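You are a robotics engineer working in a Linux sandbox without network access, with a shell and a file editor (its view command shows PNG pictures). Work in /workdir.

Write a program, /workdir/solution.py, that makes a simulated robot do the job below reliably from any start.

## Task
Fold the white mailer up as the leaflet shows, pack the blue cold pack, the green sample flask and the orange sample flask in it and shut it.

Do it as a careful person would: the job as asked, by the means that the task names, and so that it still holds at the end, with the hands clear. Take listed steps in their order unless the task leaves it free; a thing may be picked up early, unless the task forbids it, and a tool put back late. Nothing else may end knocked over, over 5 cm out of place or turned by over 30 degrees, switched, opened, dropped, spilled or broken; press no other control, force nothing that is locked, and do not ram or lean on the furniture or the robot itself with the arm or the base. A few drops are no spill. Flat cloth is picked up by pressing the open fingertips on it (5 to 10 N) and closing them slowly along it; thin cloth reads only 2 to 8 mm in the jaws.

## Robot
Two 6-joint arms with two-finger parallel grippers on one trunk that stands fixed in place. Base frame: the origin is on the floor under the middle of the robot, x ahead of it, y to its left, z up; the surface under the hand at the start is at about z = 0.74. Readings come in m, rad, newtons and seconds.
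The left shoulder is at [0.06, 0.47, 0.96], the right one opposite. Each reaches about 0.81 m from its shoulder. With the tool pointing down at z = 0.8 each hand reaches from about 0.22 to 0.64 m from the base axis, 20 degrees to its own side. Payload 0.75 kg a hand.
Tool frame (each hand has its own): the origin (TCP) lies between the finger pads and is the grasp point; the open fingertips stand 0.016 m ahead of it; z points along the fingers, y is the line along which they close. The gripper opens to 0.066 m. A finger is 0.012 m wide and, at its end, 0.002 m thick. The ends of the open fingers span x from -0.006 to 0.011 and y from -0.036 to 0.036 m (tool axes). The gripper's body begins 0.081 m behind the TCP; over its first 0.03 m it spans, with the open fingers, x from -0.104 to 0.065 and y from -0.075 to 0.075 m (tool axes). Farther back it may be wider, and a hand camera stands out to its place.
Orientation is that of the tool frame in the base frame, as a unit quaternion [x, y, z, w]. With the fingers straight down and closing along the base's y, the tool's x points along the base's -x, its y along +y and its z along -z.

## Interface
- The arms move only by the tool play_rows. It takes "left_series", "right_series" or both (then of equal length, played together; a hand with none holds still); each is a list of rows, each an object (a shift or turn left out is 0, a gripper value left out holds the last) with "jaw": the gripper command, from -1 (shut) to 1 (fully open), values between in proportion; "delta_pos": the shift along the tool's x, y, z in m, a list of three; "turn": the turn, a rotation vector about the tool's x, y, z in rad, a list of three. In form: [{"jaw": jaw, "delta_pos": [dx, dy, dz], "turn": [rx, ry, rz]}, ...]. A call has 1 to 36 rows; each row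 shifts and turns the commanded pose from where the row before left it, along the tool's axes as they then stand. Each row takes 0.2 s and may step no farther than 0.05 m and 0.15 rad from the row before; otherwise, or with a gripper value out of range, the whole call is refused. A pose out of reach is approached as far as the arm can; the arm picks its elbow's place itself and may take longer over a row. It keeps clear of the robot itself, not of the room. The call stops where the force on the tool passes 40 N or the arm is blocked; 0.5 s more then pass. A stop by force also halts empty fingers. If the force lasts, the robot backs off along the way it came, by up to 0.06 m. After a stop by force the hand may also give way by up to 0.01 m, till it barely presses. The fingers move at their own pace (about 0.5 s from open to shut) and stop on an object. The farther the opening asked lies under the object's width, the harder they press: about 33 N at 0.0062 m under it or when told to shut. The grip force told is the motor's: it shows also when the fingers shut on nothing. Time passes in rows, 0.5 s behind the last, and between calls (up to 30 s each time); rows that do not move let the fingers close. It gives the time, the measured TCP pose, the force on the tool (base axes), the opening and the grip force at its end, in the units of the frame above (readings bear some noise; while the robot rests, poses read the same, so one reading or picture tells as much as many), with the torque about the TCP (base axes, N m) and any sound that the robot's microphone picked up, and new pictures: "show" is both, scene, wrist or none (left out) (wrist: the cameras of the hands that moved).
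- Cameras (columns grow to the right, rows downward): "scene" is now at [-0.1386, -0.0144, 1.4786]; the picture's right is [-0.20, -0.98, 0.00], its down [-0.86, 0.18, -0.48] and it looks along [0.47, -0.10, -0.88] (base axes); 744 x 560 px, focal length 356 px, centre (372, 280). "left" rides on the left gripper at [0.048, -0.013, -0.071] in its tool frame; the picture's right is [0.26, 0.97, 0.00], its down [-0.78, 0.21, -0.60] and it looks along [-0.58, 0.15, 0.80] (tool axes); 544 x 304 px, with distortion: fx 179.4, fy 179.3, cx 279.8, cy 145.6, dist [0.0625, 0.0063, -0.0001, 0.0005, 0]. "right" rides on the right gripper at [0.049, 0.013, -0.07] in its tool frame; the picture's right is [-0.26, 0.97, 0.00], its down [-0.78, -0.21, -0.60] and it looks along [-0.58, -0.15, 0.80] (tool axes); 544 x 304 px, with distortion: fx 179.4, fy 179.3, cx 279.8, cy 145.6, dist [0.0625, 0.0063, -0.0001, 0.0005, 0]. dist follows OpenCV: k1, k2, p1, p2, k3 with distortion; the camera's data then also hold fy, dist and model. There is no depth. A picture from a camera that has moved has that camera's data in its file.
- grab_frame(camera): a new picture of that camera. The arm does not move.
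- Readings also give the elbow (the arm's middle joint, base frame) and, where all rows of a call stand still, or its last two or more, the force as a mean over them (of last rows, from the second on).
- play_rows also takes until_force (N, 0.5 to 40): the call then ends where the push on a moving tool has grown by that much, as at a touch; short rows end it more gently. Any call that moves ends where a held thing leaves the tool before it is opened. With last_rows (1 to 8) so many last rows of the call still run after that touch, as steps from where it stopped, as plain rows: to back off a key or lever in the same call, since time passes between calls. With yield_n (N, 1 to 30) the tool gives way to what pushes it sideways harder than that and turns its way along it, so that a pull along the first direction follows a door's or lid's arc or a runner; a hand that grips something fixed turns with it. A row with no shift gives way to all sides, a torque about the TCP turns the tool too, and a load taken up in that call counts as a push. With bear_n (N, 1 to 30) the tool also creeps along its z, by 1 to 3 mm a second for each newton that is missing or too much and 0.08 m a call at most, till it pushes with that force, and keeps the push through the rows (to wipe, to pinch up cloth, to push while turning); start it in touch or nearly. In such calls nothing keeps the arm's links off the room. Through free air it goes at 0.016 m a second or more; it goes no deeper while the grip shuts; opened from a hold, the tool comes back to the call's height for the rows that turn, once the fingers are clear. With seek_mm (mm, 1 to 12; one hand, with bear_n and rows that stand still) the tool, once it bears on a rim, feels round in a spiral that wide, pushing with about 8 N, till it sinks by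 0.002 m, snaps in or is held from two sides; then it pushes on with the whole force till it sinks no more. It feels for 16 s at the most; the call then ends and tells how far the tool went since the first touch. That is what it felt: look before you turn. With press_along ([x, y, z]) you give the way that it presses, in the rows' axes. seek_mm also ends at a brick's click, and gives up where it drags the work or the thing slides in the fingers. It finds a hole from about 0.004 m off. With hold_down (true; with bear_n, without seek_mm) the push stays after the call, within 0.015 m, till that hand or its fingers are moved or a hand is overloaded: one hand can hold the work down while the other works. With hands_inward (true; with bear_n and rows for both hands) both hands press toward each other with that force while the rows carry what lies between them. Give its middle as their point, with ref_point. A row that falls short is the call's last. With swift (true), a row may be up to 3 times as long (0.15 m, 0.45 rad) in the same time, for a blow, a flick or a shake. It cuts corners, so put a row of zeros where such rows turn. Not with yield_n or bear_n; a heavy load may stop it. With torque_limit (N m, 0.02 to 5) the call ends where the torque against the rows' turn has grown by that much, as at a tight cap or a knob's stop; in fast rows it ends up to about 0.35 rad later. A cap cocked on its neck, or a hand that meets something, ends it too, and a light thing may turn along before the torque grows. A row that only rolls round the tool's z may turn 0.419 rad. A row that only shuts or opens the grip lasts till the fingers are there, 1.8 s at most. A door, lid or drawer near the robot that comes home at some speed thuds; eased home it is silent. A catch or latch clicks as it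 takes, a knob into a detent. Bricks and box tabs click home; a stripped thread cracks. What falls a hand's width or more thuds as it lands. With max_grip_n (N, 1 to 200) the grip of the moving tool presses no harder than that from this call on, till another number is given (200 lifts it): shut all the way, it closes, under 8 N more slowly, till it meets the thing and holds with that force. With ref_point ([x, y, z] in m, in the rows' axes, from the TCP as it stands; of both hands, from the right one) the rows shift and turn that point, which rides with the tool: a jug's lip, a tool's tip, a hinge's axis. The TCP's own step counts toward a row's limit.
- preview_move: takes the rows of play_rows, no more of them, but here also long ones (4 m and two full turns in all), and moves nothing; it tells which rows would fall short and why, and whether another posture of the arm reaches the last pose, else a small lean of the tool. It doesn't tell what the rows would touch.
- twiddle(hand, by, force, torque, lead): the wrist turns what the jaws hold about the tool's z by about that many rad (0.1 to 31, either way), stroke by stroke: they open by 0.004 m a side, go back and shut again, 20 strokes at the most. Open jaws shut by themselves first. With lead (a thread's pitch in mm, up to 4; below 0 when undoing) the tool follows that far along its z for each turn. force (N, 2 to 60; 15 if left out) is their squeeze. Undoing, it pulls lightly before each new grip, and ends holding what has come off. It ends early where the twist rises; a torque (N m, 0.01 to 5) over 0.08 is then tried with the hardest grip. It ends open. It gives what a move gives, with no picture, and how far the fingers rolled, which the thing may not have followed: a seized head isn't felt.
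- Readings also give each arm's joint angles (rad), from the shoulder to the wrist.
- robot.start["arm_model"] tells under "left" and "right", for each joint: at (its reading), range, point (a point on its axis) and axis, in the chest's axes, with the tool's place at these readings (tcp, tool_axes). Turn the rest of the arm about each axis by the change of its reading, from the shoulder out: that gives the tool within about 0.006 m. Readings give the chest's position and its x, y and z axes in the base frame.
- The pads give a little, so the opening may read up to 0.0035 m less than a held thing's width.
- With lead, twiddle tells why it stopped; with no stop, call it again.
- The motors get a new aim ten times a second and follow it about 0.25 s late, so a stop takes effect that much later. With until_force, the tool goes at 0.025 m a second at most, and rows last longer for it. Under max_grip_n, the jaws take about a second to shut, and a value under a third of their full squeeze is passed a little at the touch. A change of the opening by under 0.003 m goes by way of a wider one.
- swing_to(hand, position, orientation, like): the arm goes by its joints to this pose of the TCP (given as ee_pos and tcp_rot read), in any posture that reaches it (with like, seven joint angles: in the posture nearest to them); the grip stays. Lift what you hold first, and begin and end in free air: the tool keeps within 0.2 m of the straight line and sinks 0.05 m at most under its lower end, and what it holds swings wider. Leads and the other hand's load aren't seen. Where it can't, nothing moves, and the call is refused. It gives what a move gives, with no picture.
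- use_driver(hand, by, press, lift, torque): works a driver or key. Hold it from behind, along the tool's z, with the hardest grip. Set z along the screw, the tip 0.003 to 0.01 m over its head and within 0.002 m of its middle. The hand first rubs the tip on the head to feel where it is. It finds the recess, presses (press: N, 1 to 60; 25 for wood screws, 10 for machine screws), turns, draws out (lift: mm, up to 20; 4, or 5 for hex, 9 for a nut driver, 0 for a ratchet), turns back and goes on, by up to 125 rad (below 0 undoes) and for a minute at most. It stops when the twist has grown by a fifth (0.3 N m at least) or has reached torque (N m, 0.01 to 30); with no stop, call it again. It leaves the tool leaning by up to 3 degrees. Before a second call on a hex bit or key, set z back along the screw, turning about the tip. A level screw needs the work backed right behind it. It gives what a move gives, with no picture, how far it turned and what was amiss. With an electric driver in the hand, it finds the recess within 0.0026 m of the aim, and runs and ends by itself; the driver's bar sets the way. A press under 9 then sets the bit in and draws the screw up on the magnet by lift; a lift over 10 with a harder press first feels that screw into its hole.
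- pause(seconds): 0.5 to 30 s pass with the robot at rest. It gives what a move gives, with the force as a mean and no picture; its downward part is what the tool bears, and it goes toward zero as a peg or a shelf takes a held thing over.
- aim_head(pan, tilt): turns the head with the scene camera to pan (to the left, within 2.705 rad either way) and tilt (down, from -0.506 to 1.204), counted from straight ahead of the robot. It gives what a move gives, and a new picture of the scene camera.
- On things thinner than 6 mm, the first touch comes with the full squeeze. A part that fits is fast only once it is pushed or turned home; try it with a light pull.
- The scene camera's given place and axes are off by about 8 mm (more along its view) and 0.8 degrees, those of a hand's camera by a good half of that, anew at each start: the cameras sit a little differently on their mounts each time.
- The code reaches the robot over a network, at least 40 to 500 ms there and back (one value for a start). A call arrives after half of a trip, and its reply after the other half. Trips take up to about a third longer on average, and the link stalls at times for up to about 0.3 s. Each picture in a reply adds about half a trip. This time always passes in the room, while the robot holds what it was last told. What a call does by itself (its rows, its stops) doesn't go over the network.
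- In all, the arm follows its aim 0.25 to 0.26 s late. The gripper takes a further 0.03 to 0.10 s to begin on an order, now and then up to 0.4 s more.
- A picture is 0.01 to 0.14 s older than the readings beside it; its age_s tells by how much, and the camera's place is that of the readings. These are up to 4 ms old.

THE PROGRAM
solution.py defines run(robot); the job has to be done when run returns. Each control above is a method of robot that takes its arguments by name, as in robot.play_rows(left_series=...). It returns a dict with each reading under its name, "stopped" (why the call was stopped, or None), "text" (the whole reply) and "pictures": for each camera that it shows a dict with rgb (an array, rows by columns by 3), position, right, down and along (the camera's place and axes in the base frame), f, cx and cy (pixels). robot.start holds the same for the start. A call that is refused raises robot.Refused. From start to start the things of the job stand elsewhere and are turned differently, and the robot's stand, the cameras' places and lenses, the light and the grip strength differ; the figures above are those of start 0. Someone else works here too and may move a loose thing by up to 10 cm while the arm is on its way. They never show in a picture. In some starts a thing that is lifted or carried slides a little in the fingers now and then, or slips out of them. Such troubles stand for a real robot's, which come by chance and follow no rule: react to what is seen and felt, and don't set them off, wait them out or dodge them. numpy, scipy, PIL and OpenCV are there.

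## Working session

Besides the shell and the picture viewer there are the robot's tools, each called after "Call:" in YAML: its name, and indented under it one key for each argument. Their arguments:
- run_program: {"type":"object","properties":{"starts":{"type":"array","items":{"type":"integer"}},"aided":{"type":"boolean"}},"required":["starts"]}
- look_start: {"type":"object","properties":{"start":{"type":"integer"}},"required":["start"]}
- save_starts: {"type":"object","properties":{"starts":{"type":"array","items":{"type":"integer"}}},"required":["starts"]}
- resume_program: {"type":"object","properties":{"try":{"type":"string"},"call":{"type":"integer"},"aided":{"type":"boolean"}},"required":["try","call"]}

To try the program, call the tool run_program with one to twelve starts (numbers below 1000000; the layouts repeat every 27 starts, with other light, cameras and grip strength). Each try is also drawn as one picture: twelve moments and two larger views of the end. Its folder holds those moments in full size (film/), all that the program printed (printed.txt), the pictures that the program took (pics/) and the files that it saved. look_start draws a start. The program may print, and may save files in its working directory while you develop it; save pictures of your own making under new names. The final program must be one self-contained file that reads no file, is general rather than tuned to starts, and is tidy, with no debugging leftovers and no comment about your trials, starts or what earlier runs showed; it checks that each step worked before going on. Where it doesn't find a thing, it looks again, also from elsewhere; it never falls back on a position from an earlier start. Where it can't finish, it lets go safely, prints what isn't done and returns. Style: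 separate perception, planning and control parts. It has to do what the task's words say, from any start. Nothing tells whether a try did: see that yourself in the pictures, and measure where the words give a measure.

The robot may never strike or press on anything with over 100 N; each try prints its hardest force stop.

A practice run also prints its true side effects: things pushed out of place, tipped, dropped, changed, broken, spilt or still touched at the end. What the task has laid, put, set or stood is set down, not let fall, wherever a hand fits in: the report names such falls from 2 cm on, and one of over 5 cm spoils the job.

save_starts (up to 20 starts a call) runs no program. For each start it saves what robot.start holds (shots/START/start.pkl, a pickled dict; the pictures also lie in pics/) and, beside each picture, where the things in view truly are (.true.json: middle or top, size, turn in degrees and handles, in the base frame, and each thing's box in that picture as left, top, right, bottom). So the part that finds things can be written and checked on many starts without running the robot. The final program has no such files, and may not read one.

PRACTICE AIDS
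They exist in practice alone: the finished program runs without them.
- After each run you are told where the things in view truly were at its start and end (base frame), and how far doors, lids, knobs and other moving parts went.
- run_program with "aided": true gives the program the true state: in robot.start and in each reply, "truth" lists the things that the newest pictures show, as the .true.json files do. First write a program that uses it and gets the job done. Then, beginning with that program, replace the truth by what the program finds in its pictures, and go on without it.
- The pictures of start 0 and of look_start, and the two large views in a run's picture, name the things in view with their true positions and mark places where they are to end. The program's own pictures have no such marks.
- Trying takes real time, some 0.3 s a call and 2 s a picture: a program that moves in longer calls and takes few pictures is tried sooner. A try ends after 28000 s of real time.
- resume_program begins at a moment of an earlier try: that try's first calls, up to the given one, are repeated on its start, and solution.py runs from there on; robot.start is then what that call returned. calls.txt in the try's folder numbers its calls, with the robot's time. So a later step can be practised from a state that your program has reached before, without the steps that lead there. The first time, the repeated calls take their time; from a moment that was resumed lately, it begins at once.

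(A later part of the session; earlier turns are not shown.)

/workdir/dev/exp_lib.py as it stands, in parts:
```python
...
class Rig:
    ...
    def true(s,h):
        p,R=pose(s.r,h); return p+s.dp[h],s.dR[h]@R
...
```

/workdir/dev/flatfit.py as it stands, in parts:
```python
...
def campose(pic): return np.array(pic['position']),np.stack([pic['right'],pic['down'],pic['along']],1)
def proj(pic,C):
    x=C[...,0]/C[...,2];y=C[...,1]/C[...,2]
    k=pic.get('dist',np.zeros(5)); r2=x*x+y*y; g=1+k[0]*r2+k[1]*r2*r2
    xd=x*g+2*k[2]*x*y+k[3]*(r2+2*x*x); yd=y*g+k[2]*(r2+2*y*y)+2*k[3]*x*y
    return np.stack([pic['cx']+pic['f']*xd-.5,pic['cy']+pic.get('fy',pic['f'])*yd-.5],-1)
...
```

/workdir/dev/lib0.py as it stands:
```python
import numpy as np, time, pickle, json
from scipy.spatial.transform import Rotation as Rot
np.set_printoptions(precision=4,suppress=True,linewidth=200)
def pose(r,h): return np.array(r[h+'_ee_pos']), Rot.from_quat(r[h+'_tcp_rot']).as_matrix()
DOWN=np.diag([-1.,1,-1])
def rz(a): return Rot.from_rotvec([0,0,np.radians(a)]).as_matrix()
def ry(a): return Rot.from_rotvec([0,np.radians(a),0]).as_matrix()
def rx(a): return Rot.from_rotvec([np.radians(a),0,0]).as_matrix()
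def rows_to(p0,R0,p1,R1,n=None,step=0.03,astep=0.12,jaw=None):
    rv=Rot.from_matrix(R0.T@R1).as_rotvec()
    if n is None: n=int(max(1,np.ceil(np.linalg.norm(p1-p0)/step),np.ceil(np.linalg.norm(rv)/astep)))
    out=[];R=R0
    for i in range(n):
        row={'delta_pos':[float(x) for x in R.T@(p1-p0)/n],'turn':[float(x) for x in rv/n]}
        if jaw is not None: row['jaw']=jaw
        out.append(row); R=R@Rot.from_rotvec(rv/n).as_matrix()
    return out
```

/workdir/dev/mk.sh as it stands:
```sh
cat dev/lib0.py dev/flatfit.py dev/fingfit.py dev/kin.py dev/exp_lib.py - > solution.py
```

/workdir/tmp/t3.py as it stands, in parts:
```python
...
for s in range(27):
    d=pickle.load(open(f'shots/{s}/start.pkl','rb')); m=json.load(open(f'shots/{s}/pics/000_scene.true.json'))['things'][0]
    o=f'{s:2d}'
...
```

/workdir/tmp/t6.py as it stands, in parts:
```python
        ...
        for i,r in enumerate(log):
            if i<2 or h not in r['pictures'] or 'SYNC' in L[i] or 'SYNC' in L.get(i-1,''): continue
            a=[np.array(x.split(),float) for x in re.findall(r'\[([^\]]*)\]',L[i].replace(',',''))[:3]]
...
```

```bash
cd /workdir; cat > tmp/lay.py <<'E'
import json,glob,pickle,numpy as np,cv2
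from PIL import Image
exec(open('dev/lib0.py').read()); exec(open('dev/flatfit.py').read())
ims=[]
for s in range(27):
    st=pickle.load(open(f'shots/{s}/start.pkl','rb')); pic=st['pictures']['scene']; c,R=campose(pic)
    X,Y=np.meshgrid(np.arange(.85,.05,-.003),np.arange(.4,-.7,-.003),indexing='ij')
    q=proj(pic,(np.stack([X,Y,X*0+.742],-1)-c)@R).astype('f4')
    im=cv2.remap(pic['rgb'],q[...,0],q[...,1],cv2.INTER_LINEAR); im=(255*(im/255.)**.7).astype('u1')
    for x in np.arange(.1,.85,.1): cv2.line(im,(0,int((.85-x)/.003)),(8,int((.85-x)/.003)),(255,255,0),1)
    for y in np.arange(-.6,.4,.1): cv2.line(im,(int((.4-y)/.003),0),(int((.4-y)/.003),8 if abs(y)>.01 else 16),(255,255,0),1)
    cv2.putText(im,str(s),(10,255),0,.7,(255,255,0),2); ims.append(im)
for k in (0,1):
    L=ims[k*16:k*16+16]; L+=[L[0]*0]*(-len(L)%4)
    Image.fromarray(np.vstack([np.hstack(L[i:i+4]) for i in range(0,len(L),4)])).save(f'tmp/lay{k}.png')
E
python3 tmp/lay.py
```

```text
(no output)
```

View /workdir/tmp/lay0.png

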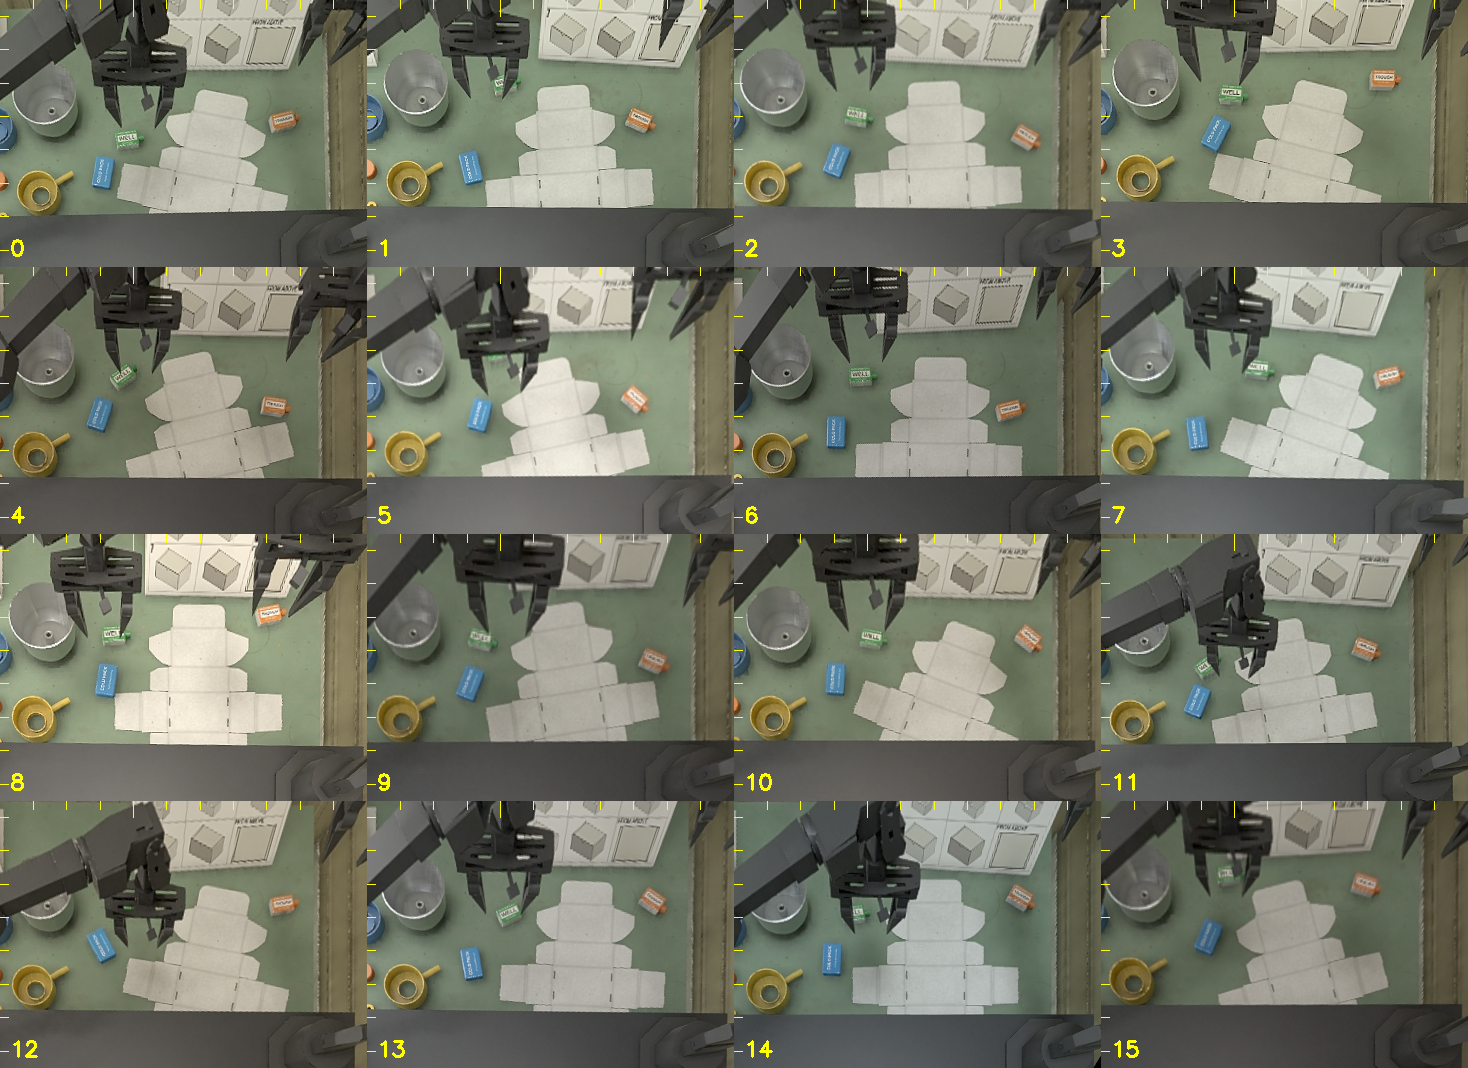

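```bash
cd /workdir; python3 tmp/t5.py; cat tmp/t6.py; head -5 runs/012_start6/log.txt; python3 - <<'E'
import json,glob,numpy as np
for s in range(27):
    T={}
    for f in glob.glob(f'shots/{s}/pics/*.true.json'):
        for t in json.load(open(f))['things']: T[t['name']]=t
    o=f'{s:2d}'
    for n in ('white mailer','blue cold pack','green sample flask','orange sample flask'):
        t=T.get(n); o+=' | '+(f"{t['centre'][0]:.3f} {t['centre'][1]:6.3f} {t['yaw']+(90 if n[0]=='w' else 0):5.0f}" if t else '-')
    t=T.get('green sample flask')
    if t: o+=f" dL {np.hypot(t['centre'][0]-.06,t['centre'][1]-.47):.3f} dR {np.hypot(t['centre'][0]-.06,t['centre'][1]+.47):.3f}"
    print(o)
E
```

```text
(6, 'right')
   worldT+worldR res mm [2.19 3.17 2.77] deg [0.35 0.52 0.6 ] 
   joint res mm [1.06 1.44 1.05] deg [0.27 0.28 0.28] 
   joint+worldT res mm [1.08 1.32 1.08] deg [0.26 0.26 0.28] 
   joint+worldT+toolT+toolR res mm [0.82 0.75 1.  ] deg [0.24 0.21 0.25] [ 24.   5.  -0. -62.  -6.  -9.   1.   1.   2.  -1.   0.   1.   5.   1. -30.]
   joint+worldT+toolT+toolR+sag res mm [0.86 0.76 1.  ] deg [0.21 0.19 0.25] 
   joint+worldT+toolT+toolR+baseR res mm [0.8  0.74 0.97] deg [0.23 0.21 0.25] 
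   joint+worldT+toolT+toolR+scale res mm [0.75 0.7  1.02] deg [0.2  0.2  0.23] 
   joint+worldT+toolT+toolR+fric res mm [0.82 0.74 1.  ] deg [0.24 0.2  0.24] 
   worldT+worldR+toolT+toolR res mm [2.2  3.02 2.68] deg [0.3  0.51 0.6 ] [  1.   2.  -1. -41. -30.  83.  -0.  -1.  -1.  -0.   1.  -8.]
(6, 'left')
   worldT+worldR res mm [1.4  1.45 1.63] deg [0.37 0.28 0.25] 
   joint res mm [0.92 0.97 1.02] deg [0.18 0.24 0.23] 
   joint+worldT res mm [0.93 0.91 1.05] deg [0.17 0.22 0.24] 
   joint+worldT+toolT+toolR res mm [0.67 0.87 1.03] deg [0.2 0.2 0.2] [-12.  -4.  -0.  31.   3.  10.  -3.  -1.  -2.  -1.   0.  -2.   0.   1. -21.]
   joint+worldT+toolT+toolR+sag res mm [0.65 0.87 0.99] deg [0.2 0.2 0.2] 
   joint+worldT+toolT+toolR+baseR res mm [0.69 0.88 0.98] deg [0.19 0.18 0.19] 
   joint+worldT+toolT+toolR+scale res mm [0.67 0.86 1.01] deg [0.2  0.19 0.19] 
   joint+worldT+toolT+toolR+fric res mm [0.65 0.83 1.01] deg [0.21 0.2  0.18] 
   worldT+worldR+toolT+toolR res mm [1.32 1.35 1.46] deg [0.2  0.23 0.27] [  1.   1.   1. -18.  30.  33.  -1.  -1.  -1.  -1.   0. -17.]
(12, 'right')
   worldT+worldR res mm [2.85 7.24 3.52] deg [1.48 0.86 0.99] 
   joint res mm [1.99 2.05 1.57] deg [0.4  0.39 0.39] 
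   joint+worldT res mm [1.28 1.35 1.46] deg [0.36 0.32 0.37] 
   joint+worldT+toolT+toolR res mm [0.95 1.07 1.18] deg [0.31 0.32 0.33] [-28.  -7.   7.  79.  35. -13.   7.  -3.   0.  -1.  -1.  -1.  -5.   2.  -3.]
   joint+worldT+toolT+toolR+sag res mm [0.96 1.03 1.16] deg [0.31 0.31 0.33] 
   joint+worldT+toolT+toolR+baseR res mm [0.92 1.   1.14] deg [0.29 0.28 0.33] 
   joint+worldT+toolT+toolR+scale res mm [1.   1.05 1.12] deg [0.32 0.28 0.24] 
   joint+worldT+toolT+toolR+fric res mm [0.95 1.04 1.17] deg [0.32 0.3  0.33] 
   worldT+worldR+toolT+toolR res mm [3.39 5.79 3.35] deg [0.76 0.79 0.92] [  -0.   -8.    6.   39.   53. -114.   -4.    0.    5.   -2.    6.  -59.]
(12, 'left')
   worldT+worldR res mm [1.67 1.45 2.34] deg [0.48 0.3  0.64] 
   joint res mm [1.21 0.87 1.48] deg [0.22 0.28 0.3 ] 
   joint+worldT res mm [1.21 0.93 1.49] deg [0.19 0.27 0.29] 
   joint+worldT+toolT+toolR res mm [1.06 0.82 1.46] deg [0.2  0.25 0.28] [ 20.  -0.  -5. -30. -15.   3.   1.   0.  -1.  -1.   0.   0.   1.   3.  -7.]
   joint+worldT+toolT+toolR+sag res mm [1.04 0.83 1.45] deg [0.2  0.25 0.28] 
   joint+worldT+toolT+toolR+baseR res mm [1.05 0.83 1.45] deg [0.2  0.25 0.28] 
   joint+worldT+toolT+toolR+scale res mm [1.05 0.84 1.43] deg [0.2  0.25 0.26] 
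   joint+worldT+toolT+toolR+fric res mm [1.05 0.8  1.34] deg [0.21 0.25 0.27] 
   worldT+worldR+toolT+toolR res mm [1.11 1.54 2.24] deg [0.2  0.29 0.54] [ -5.  -8.  -1.   2. -43. -47.  -1.   0.  -3.   2.   3. -33.]
import pickle,sys,json,re
for f in ('lib0','flatfit','fingfit','kin'): exec(open(f'dev/{f}.py').read())
np.set_printoptions(precision=1)
for s in (6,12):
    log=pickle.load(open(f'runs/012_start{s}/log.pkl','rb'))
    L={int(l.split()[0][1:]):l for l in open(f'runs/012_start{s}/log.txt')}
    for h in ('right','left'):
        K=Kin(log[0],h); E=[];S=[];T=[];Q=[]
        for i,r in enumerate(log):
            if i<2 or h not in r['pictures'] or 'SYNC' in L[i] or 'SYNC' in L.get(i-1,''): continue
            a=[np.array(x.split(),float) for x in re.findall(r'\[([^\]]*)\]',L[i].replace(',',''))[:3]]
            q=joints(r,h); J=K.fk(q)[2]; E.append(np.linalg.solve(J,np.r_[a[1]/1000,np.radians(a[2])])); Q.append(q)
            p1,R1=pose(r,h);p0,R0=pose(log[i-1],h)
            S.append(np.linalg.solve(J,np.r_[p1-p0,Rot.from_matrix(R1@R0.T).as_rotvec()])); T.append(J.T@np.r_[r[h+'_ft_force'],r[h+'_wrist_torque']])
        E=np.array(E)*1000;S=np.sign(S);T=np.array(T)
        print(s,h)
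        for j in range(6):
            A=np.c_[S[:,j],np.ones(len(S))]; x=np.linalg.lstsq(A,E[:,j],rcond=None)[0]; y=np.linalg.lstsq(A,T[:,j],rcond=None)[0]; k=np.polyfit(E[:,j]/1000,T[:,j],1)
            print('  j',j,'err mrad: dir,bias',x,'res',(E[:,j]-A@x).std().round(1),' torque',y.round(2).tolist(),'res',(T[:,j]-A@y).std().round(2),'k',k[0].round(0),'corr',np.corrcoef(E[:,j],T[:,j])[0,1].round(2))
#1  l [0.3604 0.4204 0.9983] err [ 0.4  0.4 -1.7] [-0.9  0.   0.1] F [6.9, -2.7, 0.1] w 0.0658  
#2  r [ 0.3266 -0.256   0.9249] err [ 4.5 -1.   4.9] [ 0.1 -1.2  0.2] F [2.4, 0.2, 3.5] w 0.0662  base [0.263, -0.204, 0.741] yaw -1 tilt 0 |
#3  r [ 0.4489 -0.2501  0.8517] err [ 1.1 -2.9  1.2] [-0.1 -0.  -0.6] F [-14.7, -10.6, 1.1] w 0.0662  base [0.263, -0.204, 0.741] yaw -1 tilt 0 |
#4  r [ 0.3547 -0.0822  0.8154] err [ 3.6 -3.6 -8. ] [-1.4  0.  -0.1] F [6.7, 11.3, -4.2] w 0.0662  base [0.263, -0.204, 0.741] yaw -1 tilt 0 |
#5  r [ 0.3808 -0.3721  0.8611] err [-2.4  3.   2.5] [0.  0.1 0.2] F [-8.7, 0.4, 0.7] w 0.0662  base [0.263, -0.204, 0.741] yaw -1 tilt 0 |
 0 | 0.268 -0.193   -13 | 0.342  0.099   -10 | 0.441  0.019   -83 | 0.483 -0.438   -77 dL 0.590 dR 0.620
 1 | 0.264 -0.191     4 | 0.332  0.104    13 | 0.582  0.000   -74 | 0.471 -0.399  -113 dL 0.702 dR 0.702
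 2 | 0.281 -0.218     3 | 0.355  0.085   -21 | 0.485  0.019  -100 | 0.426 -0.479  -119 dL 0.620 dR 0.648
 3 | 0.251 -0.166   -14 | 0.414  0.066   -27 | 0.525  0.015   -95 | 0.567 -0.419   -91 dL 0.651 dR 0.672
 4 | 0.281 -0.230    14 | 0.406  0.100   -18 | 0.523  0.026   -53 | 0.432 -0.425   -99 dL 0.641 dR 0.679
 5 | 0.253 -0.186    12 | 0.399  0.070   -16 | 0.589  0.010   -73 | 0.437 -0.397  -132 dL 0.701 dR 0.714
 6 | 0.263 -0.204    -1 | 0.353  0.103    -2 | 0.520  0.022   -88 | 0.414 -0.417   -76 dL 0.642 dR 0.674
 7 | 0.264 -0.211   -19 | 0.339  0.108     8 | 0.528 -0.074   -98 | 0.515 -0.454   -75 dL 0.718 dR 0.613
 8 | 0.316 -0.193     0 | 0.401  0.081    -8 | 0.533  0.053   -84 | 0.600 -0.402   -77 dL 0.631 dR 0.705
 9 | 0.305 -0.211     9 | 0.386  0.087   -21 | 0.511  0.048  -105 | 0.444 -0.449  -114 dL 0.618 dR 0.687
10 | 0.267 -0.203   -21 | 0.404  0.100    -4 | 0.524 -0.016   -99 | 0.520 -0.485  -129 dL 0.672 dR 0.649
11 | 0.284 -0.203    10 | 0.348  0.092   -22 | 0.458  0.056   -54 | 0.501 -0.425  -112 dL 0.574 dR 0.660
12 | 0.283 -0.229   -11 | 0.413  0.090    28 | 0.537  0.027   -93 | 0.542 -0.462   -80 dL 0.651 dR 0.689
13 | 0.295 -0.243    -2 | 0.355  0.093    11 | 0.508 -0.024   -65 | 0.545 -0.453  -124 dL 0.667 dR 0.632
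14 | 0.305 -0.209     0 | 0.378  0.101    -3 | 0.512  0.029   -82 | 0.556 -0.465  -121 dL 0.631 dR 0.673
15 | 0.259 -0.212    15 | 0.411  0.067   -23 | 0.589  0.000   -82 | 0.558 -0.398  -108 dL 0.708 dR 0.708
16 | 0.282 -0.190    16 | 0.410  0.106   -11 | 0.511  0.045   -74 | 0.501 -0.394   -79 dL 0.620 dR 0.685
17 | 0.275 -0.233     8 | 0.444  0.109    -2 | 0.553 -0.033   -50 | 0.421 -0.457   -93 dL 0.704 dR 0.659
18 | 0.295 -0.201    10 | 0.383  0.081    -4 | 0.537  0.043  -108 | 0.467 -0.375   -78 dL 0.640 dR 0.700
19 | 0.258 -0.173    11 | 0.354  0.087   -25 | 0.567  0.027  -102 | 0.470 -0.416   -99 dL 0.673 dR 0.710
20 | 0.276 -0.197   -21 | 0.383  0.090     5 | 0.517  0.012  -105 | 0.526 -0.476   -72 dL 0.647 dR 0.664
21 | 0.274 -0.229    -4 | 0.361  0.088   -22 | 0.532  0.008   -87 | 0.411 -0.445  -103 dL 0.660 dR 0.672
22 | 0.264 -0.199   -11 | 0.396  0.098    -4 | 0.589 -0.066   -67 | 0.576 -0.459  -131 dL 0.753 dR 0.666
23 | 0.295 -0.217   -11 | 0.387  0.080    -4 | 0.564  0.019   -99 | 0.560 -0.441  -111 dL 0.676 dR 0.702
24 | 0.263 -0.211     5 | 0.421  0.094    29 | 0.611 -0.045   -76 | 0.421 -0.440   -63 dL 0.754 dR 0.696
25 | 0.281 -0.241   -19 | 0.377  0.101     1 | 0.468 -0.009   -90 | 0.555 -0.483   -68 dL 0.629 dR 0.616
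26 | 0.320 -0.253     2 | 0.360  0.106     9 | 0.436 -0.045   -82 | 0.555 -0.473   -74 dL 0.638 dR 0.567
```

```bash
cd /workdir; python3 tmp/t6.py; python3 - <<'E'
import pickle,numpy as np
from scipy.optimize import least_squares
exec(open('dev/lib0.py').read()); exec(open('dev/flatfit.py').read())
st=pickle.load(open('shots/0/start.pkl','rb')); pic=st['pictures']['scene']; c,R=campose(pic)
px=np.array([[303,38],[469,19],[467,143]],float)
def P(x):
    br=np.array([x[0],x[1],.742]); a=rz(x[2])@[0,1,0]; up=rz(x[2])@ry(x[3])@[0,0,1]
    return np.array([br+a*x[4]+up*x[5],br+up*x[5],br])
s=least_squares(lambda x:(proj(pic,(P(x)-c)@R)-px).ravel(),[.66,-.45,0,10,.4,.3]); print(s.x,s.fun)
print(st['text'])
E
```

```text
6 right
  j 0 err mrad: dir,bias [-4.  -0.4] res 2.3  torque [-0.34, -0.05] res 0.78 k 68.0 corr 0.36
  j 1 err mrad: dir,bias [-5.8  4.4] res 8.6  torque [0.41, 0.53] res 0.76 k -17.0 corr -0.2
  j 2 err mrad: dir,bias [-7.6 -0.1] res 4.0  torque [-3.29, 0.44] res 0.72 k 341.0 corr 0.87
  j 3 err mrad: dir,bias [-1.2 -7.1] res 6.1  torque [-0.0, -0.05] res 0.25 k 9.0 corr 0.22
  j 4 err mrad: dir,bias [-1.   1.1] res 3.7  torque [1.83, 0.13] res 1.4 k -106.0 corr -0.19
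  j 5 err mrad: dir,bias [-5.5  3.5] res 5.8  torque [-0.11, 0.02] res 0.05 k 11.0 corr 0.73
6 left
  j 0 err mrad: dir,bias [-2.4  2.8] res 2.4  torque [-0.2, 0.06] res 0.81 k 36.0 corr 0.15
  j 1 err mrad: dir,bias [-12.5  16.6] res 5.1  torque [0.05, 0.59] res 0.88 k -13.0 corr -0.19
  j 2 err mrad: dir,bias [-4.7 -7.1] res 7.4  torque [-2.68, -0.36] res 1.51 k 209.0 corr 0.62
  j 3 err mrad: dir,bias [-0.5 -0.7] res 4.5  torque [-0.07, -0.04] res 0.17 k 3.0 corr 0.08
  j 4 err mrad: dir,bias [-2.2  3.1] res 5.6  torque [1.94, 0.18] res 1.45 k -81.0 corr -0.2
  j 5 err mrad: dir,bias [-4.8 -6.3] res 4.9  torque [-0.11, 0.0] res 0.05 k 13.0 corr 0.74
12 right
  j 0 err mrad: dir,bias [-3.7  0.4] res 2.9  torque [-0.2, 0.05] res 0.5 k 30.0 corr 0.25
  j 1 err mrad: dir,bias [-5.3  5.5] res 9.9  torque [0.05, 0.4] res 0.48 k 8.0 corr 0.17
  j 2 err mrad: dir,bias [-7.6 -1.7] res 6.1  torque [-2.24, 0.08] res 1.01 k 182.0 corr 0.72
  j 3 err mrad: dir,bias [-3.3 -6.1] res 5.4  torque [-0.06, -0.02] res 0.19 k 6.0 corr 0.19
  j 4 err mrad: dir,bias [-3.5  3.1] res 5.1  torque [1.04, 0.02] res 1.22 k -120.0 corr -0.46
  j 5 err mrad: dir,bias [-4.7  5.5] res 5.9  torque [-0.07, 0.01] res 0.06 k 6.0 corr 0.47
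12 left
  j 0 err mrad: dir,bias [-2.6  3. ] res 4.4  torque [-0.29, 0.27] res 1.07 k 68.0 corr 0.32
  j 1 err mrad: dir,bias [-16.2   6.2] res 12.1  torque [0.06, 0.7] res 0.95 k -3.0 corr -0.05
  j 2 err mrad: dir,bias [-8.  23.9] res 25.8  torque [-2.44, 0.2] res 1.79 k 46.0 corr 0.41
  j 3 err mrad: dir,bias [-3.2 -1.9] res 5.9  torque [0.02, -0.01] res 0.18 k 3.0 corr 0.12
  j 4 err mrad: dir,bias [-3.2  1.9] res 14.4  torque [0.51, 0.14] res 2.7 k -35.0 corr -0.19
  j 5 err mrad: dir,bias [-4.5 -7. ] res 7.4  torque [-0.1, -0.0] res 0.05 k 7.0 corr 0.49
[ 0.647  -0.4694  0.047  33.1008  0.4274  0.3022] [ 0.  0.  0. -0.  0. -0.]
time_s: 0.0
left_ee_pos: [0.2873, -0.0108, 0.9962]
left_tcp_rot: [0.003, 1.0, 0.01, -0.006]
left_ft_force: [-1.0, -0.6, -0.1]
left_wrist_torque: [-0.02, 0.0, -0.02]
left_grip_width: 0.0661
left_gripper_force: 0.1
left_joint angles: [1.127, 0.709, 0.0, 0.703, 0.002, 1.754, 1.122]
left_elbow: [0.1638, 0.2519, 1.148]
right_ee_pos: [0.4213, -0.3745, 0.982]
right_tcp_rot: [-0.001, 1.0, -0.003, -0.01]
right_ft_force: [-0.5, -0.3, 0.6]
right_wrist_torque: [-0.03, -0.03, -0.03]
right_grip_width: 0.0658
right_gripper_force: 0.0
right_joint angles: [0.258, 0.091, 0.0, 1.721, -0.002, 1.351, 0.257]
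right_elbow: [0.1447, -0.4463, 1.2516]
chest position: [-0.0, 0.0002, 0.9602]
chest axes: [[1.0, 0.0, 0.0], [0.0, 1.0, 0.0], [0.0, 0.0, 1.0]]
head pan, tilt: [-0.206, 1.073]
```

```bash
mkdir -p /workdir/src && cd /workdir/src && cat > 0_head.py <<'E'
"""Fold the white mailer, pack the cold pack and both flasks into it, and shut it.

Parts: geometry, the mailer's model, perception, kinematics, control, planning, and the job.
Lengths are metres and angles of creases and turns are degrees. Poses are 4 x 4 matrices.
The mailer's own frame lies on the table under the middle of its floor: u points to the
lid, v to the left and w up.
"""
import cv2
import numpy as np
from scipy import ndimage, optimize
from scipy.spatial.transform import Rotation

TABLE = 0.74
HANDS = ("left", "right")
MM = 0.001


class Trouble(Exception):
    """A step of the job that could not be done."""


# ----------------------------------------------------------------------------------------
# Geometry
# ----------------------------------------------------------------------------------------

X, Y, Z = np.eye(3)


def unit(v):
    v = np.asarray(v, float)
    return v / np.linalg.norm(v, axis=-1, keepdims=True)


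def from_rotvec(v):
    return cv2.Rodrigues(np.asarray(v, float))[0]


def to_rotvec(matrix):
    return Rotation.from_matrix(matrix).as_rotvec()


def turn(axis, degrees):
    return from_rotvec(np.asarray(axis, float) * np.radians(degrees))


def frame(position=(0, 0, 0), rotation=np.eye(3)):
    pose = np.eye(4)
    pose[:3, :3], pose[:3, 3] = rotation, position
    return pose


def inverse(pose):
    return frame(-pose[:3, :3].T @ pose[:3, 3], pose[:3, :3].T)


def carry(pose, points):
    return np.asarray(points, float) @ pose[:3, :3].T + pose[:3, 3]


def shifted(pose, by):
    return frame(pose[:3, 3] + by, pose[:3, :3])


def nudged(pose, step):
    """The pose shifted by step[:3] and turned about its own origin by step[3:]."""
    return frame(pose[:3, 3] + step[:3], from_rotvec(step[3:]) @ pose[:3, :3])


def gap(start, end):
    """The step that nudges start to end."""
    return np.r_[end[:3, 3] - start[:3, 3], to_rotvec(end[:3, :3] @ start[:3, :3].T)]


def on_table(place):
    """The pose of a place (x, y, yaw) on the table."""
    return frame([place[0], place[1], TABLE], turn(Z, place[2]))


def wrap(degrees, period=360):
    return (degrees + period / 2) % period - period / 2
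E
cat > 3_kin.py <<'E'


# ----------------------------------------------------------------------------------------
# Kinematics
# ----------------------------------------------------------------------------------------

class Chain:
    """One arm's joints, and how far its hand truly lies from where the motors read it."""

    JOINTS = [0, 1, 3, 4, 5, 6]
    # Spread of the errors: joint zeros, shoulder shift, tool shift and tool turn.
    ERROR_SPREAD = np.r_[0.03, 0.01, 0.01, 0.05, 0.035, 0.04, [0.003] * 3, [0.0012] * 3, 0.004, 0.004, 0.01]

    def __init__(self, start, hand):
        model, chest = start["arm_model"][hand], np.array(start["chest position"])
        self.zero = np.array(model["at"])[self.JOINTS]
        self.limits = np.array(model["range"])[self.JOINTS]
        self.points = np.array(model["point"])[self.JOINTS] + chest
        self.axes = unit(np.array(model["axis"])[self.JOINTS])
        axes = Rotation.from_matrix(np.array(model["tool_axes"]).T).as_matrix()
        self.tool = frame(model["tcp"] + chest, axes)
        self.shoulder = self.points[1]
        self.error = np.zeros(len(self.ERROR_SPREAD))

    def links(self, q):
        """The read pose of the tool at joint angles q, its Jacobian and the joints' places."""
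        rotation, shift = np.eye(3), np.zeros(3)
        axes, points = np.empty((6, 3)), np.empty((6, 3))
        for i in range(6):
            axes[i], points[i] = rotation @ self.axes[i], rotation @ self.points[i] + shift
            rotation = rotation @ from_rotvec(self.axes[i] * (q[i] - self.zero[i]))
            shift = points[i] - rotation @ self.points[i]
        pose = frame(shift, rotation) @ self.tool
        return pose, np.vstack([np.cross(axes, pose[:3, 3] - points).T, axes.T]), points

    def read_pose(self, q):
        return self.links(q)[0]

    def true_pose(self, q, error=None):
        error = self.error if error is None else error
        return shifted(self.read_pose(q + error[:6]), error[6:9]) @ frame(error[9:12], from_rotvec(error[12:]))

    def _solve(self, pose, q, offset):
        weights = np.array([1, 1, 1, 0.2, 0.2, 0.2])
        for _ in range(40):
            now, jacobian, _ = self.links(q + offset)
            miss = gap(now, pose) * weights
            if np.linalg.norm(miss) < 5e-5:
                break
            jacobian = jacobian * weights[:, None]
            step = jacobian.T @ np.linalg.solve(jacobian @ jacobian.T + 2e-5 * np.eye(6), miss)
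            q = np.clip(q + step * min(1, 0.4 / abs(step).max()), self.limits[:, 0], self.limits[:, 1])
        return q, np.linalg.norm(miss)

    def read_joints(self, pose, near):
        """The joint angles at which the motors read this pose."""
        return self._solve(pose, near, 0)[0]

    def joints(self, pose, near):
        """The joint angles that truly put the tool at this pose, and by how much they miss it."""
        error = self.error
        flange = shifted(pose @ inverse(frame(error[9:12], from_rotvec(error[12:]))), -error[6:9])
        return self._solve(flange, near, error[:6])

    def posture(self, pose):
        """The joint angles for a pose with the elbow up and the wrist bent down, or None."""
        reach = pose[:3, 3] - 0.2 * pose[:3, 2] - self.shoulder
        heading = np.arctan2(reach[1], reach[0])
        guess = np.array([heading * self.axes[0][2], 0.4, 1.3, 0, 1.4, 0])
        rest = self.read_pose(guess)[:3, :3]
        roll = rest.T @ pose[:3, :3]
        sense = self.axes[5] @ self.tool[:3, 2]
        guess[5] = np.clip(sense * np.arctan2(roll[1, 0] - roll[0, 1], roll[0, 0] + roll[1, 1]), -2.9, 2.9)
        q, miss = self.joints(pose, guess)
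        roomy = min((q - self.limits[:, 0]).min(), (self.limits[:, 1] - q).min()) > 0.08
        return q if miss < 0.001 and roomy and q[2] > 0.25 and q[4] > 0.15 else None
E
cd /workdir; cat > tmp/k1.py <<'E'
import pickle,time
exec(open('src/0_head.py').read()); exec(open('src/3_kin.py').read())
np.set_printoptions(precision=3,suppress=True,linewidth=200)
st=pickle.load(open('shots/0/start.pkl','rb')); DOWN=np.diag([-1.,1,-1])
for h in HANDS:
    K=Chain(st,h)
    for d in (.45,.5,.55,.57,.58,.59,.6,.61):
        t=time.time(); s=1 if h=='left' else -1
        q=K.posture(frame(K.shoulder*[1,1,0]+[d*.6,-s*d*.8,.76],DOWN)); print(h,d,q,round(time.time()-t,4))
    for a in (-170,-120,-60,60,120,180): print(a,K.posture(frame([.38,s*.1,.78],turn(Z,a)@DOWN)))
E
python3 tmp/k1.py
```

```text
left 0.45 [0.927 0.651 1.663 0.001 0.828 0.926] 0.0029
left 0.5 [0.927 0.782 1.396 0.001 0.964 0.926] 0.0025
left 0.55 [0.927 0.948 1.061 0.001 1.133 0.926] 0.0024
left 0.57 [0.927 1.034 0.887 0.001 1.222 0.926] 0.0024
left 0.58 [0.927 1.086 0.782 0.001 1.275 0.926] 0.0024
left 0.59 None 0.0024
left 0.6 None 0.0172
left 0.61 None 0.0171
-170 [ 0.858  0.712  1.456 -0.001  0.973 -2.109]
-120 [ 0.858  0.712  1.455 -0.001  0.974 -1.237]
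-60 [ 0.858  0.712  1.455 -0.     0.975 -0.19 ]
60 [0.858 0.712 1.455 0.001 0.974 1.904]
120 [0.858 0.712 1.456 0.    0.973 2.951]
180 [ 0.858  0.712  1.456 -0.001  0.973 -2.284]
right 0.45 [0.927 0.651 1.663 0.001 0.828 0.926] 0.0024
right 0.5 [0.927 0.782 1.396 0.001 0.964 0.926] 0.0025
right 0.55 [0.927 0.947 1.061 0.001 1.133 0.926] 0.0024
right 0.57 [0.927 1.034 0.887 0.001 1.221 0.926] 0.0024
right 0.58 [0.927 1.086 0.782 0.001 1.274 0.926] 0.0024
right 0.59 None 0.0024
right 0.6 None 0.0175
right 0.61 None 0.0179
-170 [ 0.858  0.712  1.457 -0.001  0.973 -2.459]
-120 [0.858 0.711 1.457 0.    0.972 2.951]
-60 [0.857 0.712 1.457 0.001 0.973 1.903]
60 [ 0.857  0.712  1.456 -0.     0.974 -0.19 ]
120 [ 0.858  0.712  1.456 -0.001  0.974 -1.237]
180 [ 0.858  0.712  1.457 -0.001  0.973 -2.284]
```

```bash
cd /workdir; cat > tmp/k2.py <<'E'
import pickle,time
exec(open('src/0_head.py').read()); exec(open('src/3_kin.py').read())
np.set_printoptions(precision=3,suppress=True,linewidth=200)
st=pickle.load(open('shots/0/start.pkl','rb')); DOWN=np.diag([-1.,1,-1])
K=Chain(st,'right')
for t in (-20,-10,0,10,20,30,40,50,60,70):
    o=f'tilt {t}:'
    for z in (.743,.80,.9):
        best=None
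        for d in np.arange(.4,.85,.005):
            R=turn(Y,-t)@DOWN; q=K.posture(frame(K.shoulder*[1,1,0]+[d,0,z]-R[:,2]*.017,R))
            if q is not None: best=(d,q)
        o+=f' z{z} {best[0]:.3f} {best[1][[1,2,4]]}'
    print(o)
E
python3 tmp/k2.py
```

```text
tilt -20: z0.743 0.510 [1.133 0.731 1.627] z0.8 0.520 [1.121 0.562 1.809] z0.9 0.510 [1.016 0.434 2.041]
tilt -10: z0.743 0.550 [1.138 0.687 1.492] z0.8 0.555 [1.098 0.574 1.645] z0.9 0.545 [1.014 0.406 1.897]
tilt 0: z0.743 0.585 [1.115 0.722 1.305] z0.8 0.595 [1.118 0.523 1.501] z0.9 0.585 [1.087 0.25  1.806]
tilt 10: z0.743 0.625 [1.136 0.691 1.141] z0.8 0.630 [1.096 0.579 1.293] z0.9 0.620 [1.01  0.414 1.544]
tilt 20: z0.743 0.655 [1.114 0.77  0.909] z0.8 0.670 [1.138 0.528 1.128] z0.9 0.660 [1.043 0.382 1.369]
tilt 30: z0.743 0.685 [1.122 0.811 0.686] z0.8 0.700 [1.119 0.619 0.881] z0.9 0.700 [1.119 0.284 1.216]
tilt 40: z0.743 0.710 [1.137 0.857 0.45 ] z0.8 0.725 [1.109 0.712 0.623] z0.9 0.730 [1.062 0.47  0.912]
tilt 50: z0.743 0.720 [1.125 0.984 0.161] z0.8 0.745 [1.117 0.789 0.363] z0.9 0.760 [1.096 0.491 0.682]Traceback (most recent call last):
  File "/workdir/tmp/k2.py", line 13, in <module>
    o+=f' z{z} {best[0]:.3f} {best[1][[1,2,4]]}'
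                ~~~~^^^
TypeError: 'NoneType' object is not subscriptable
```

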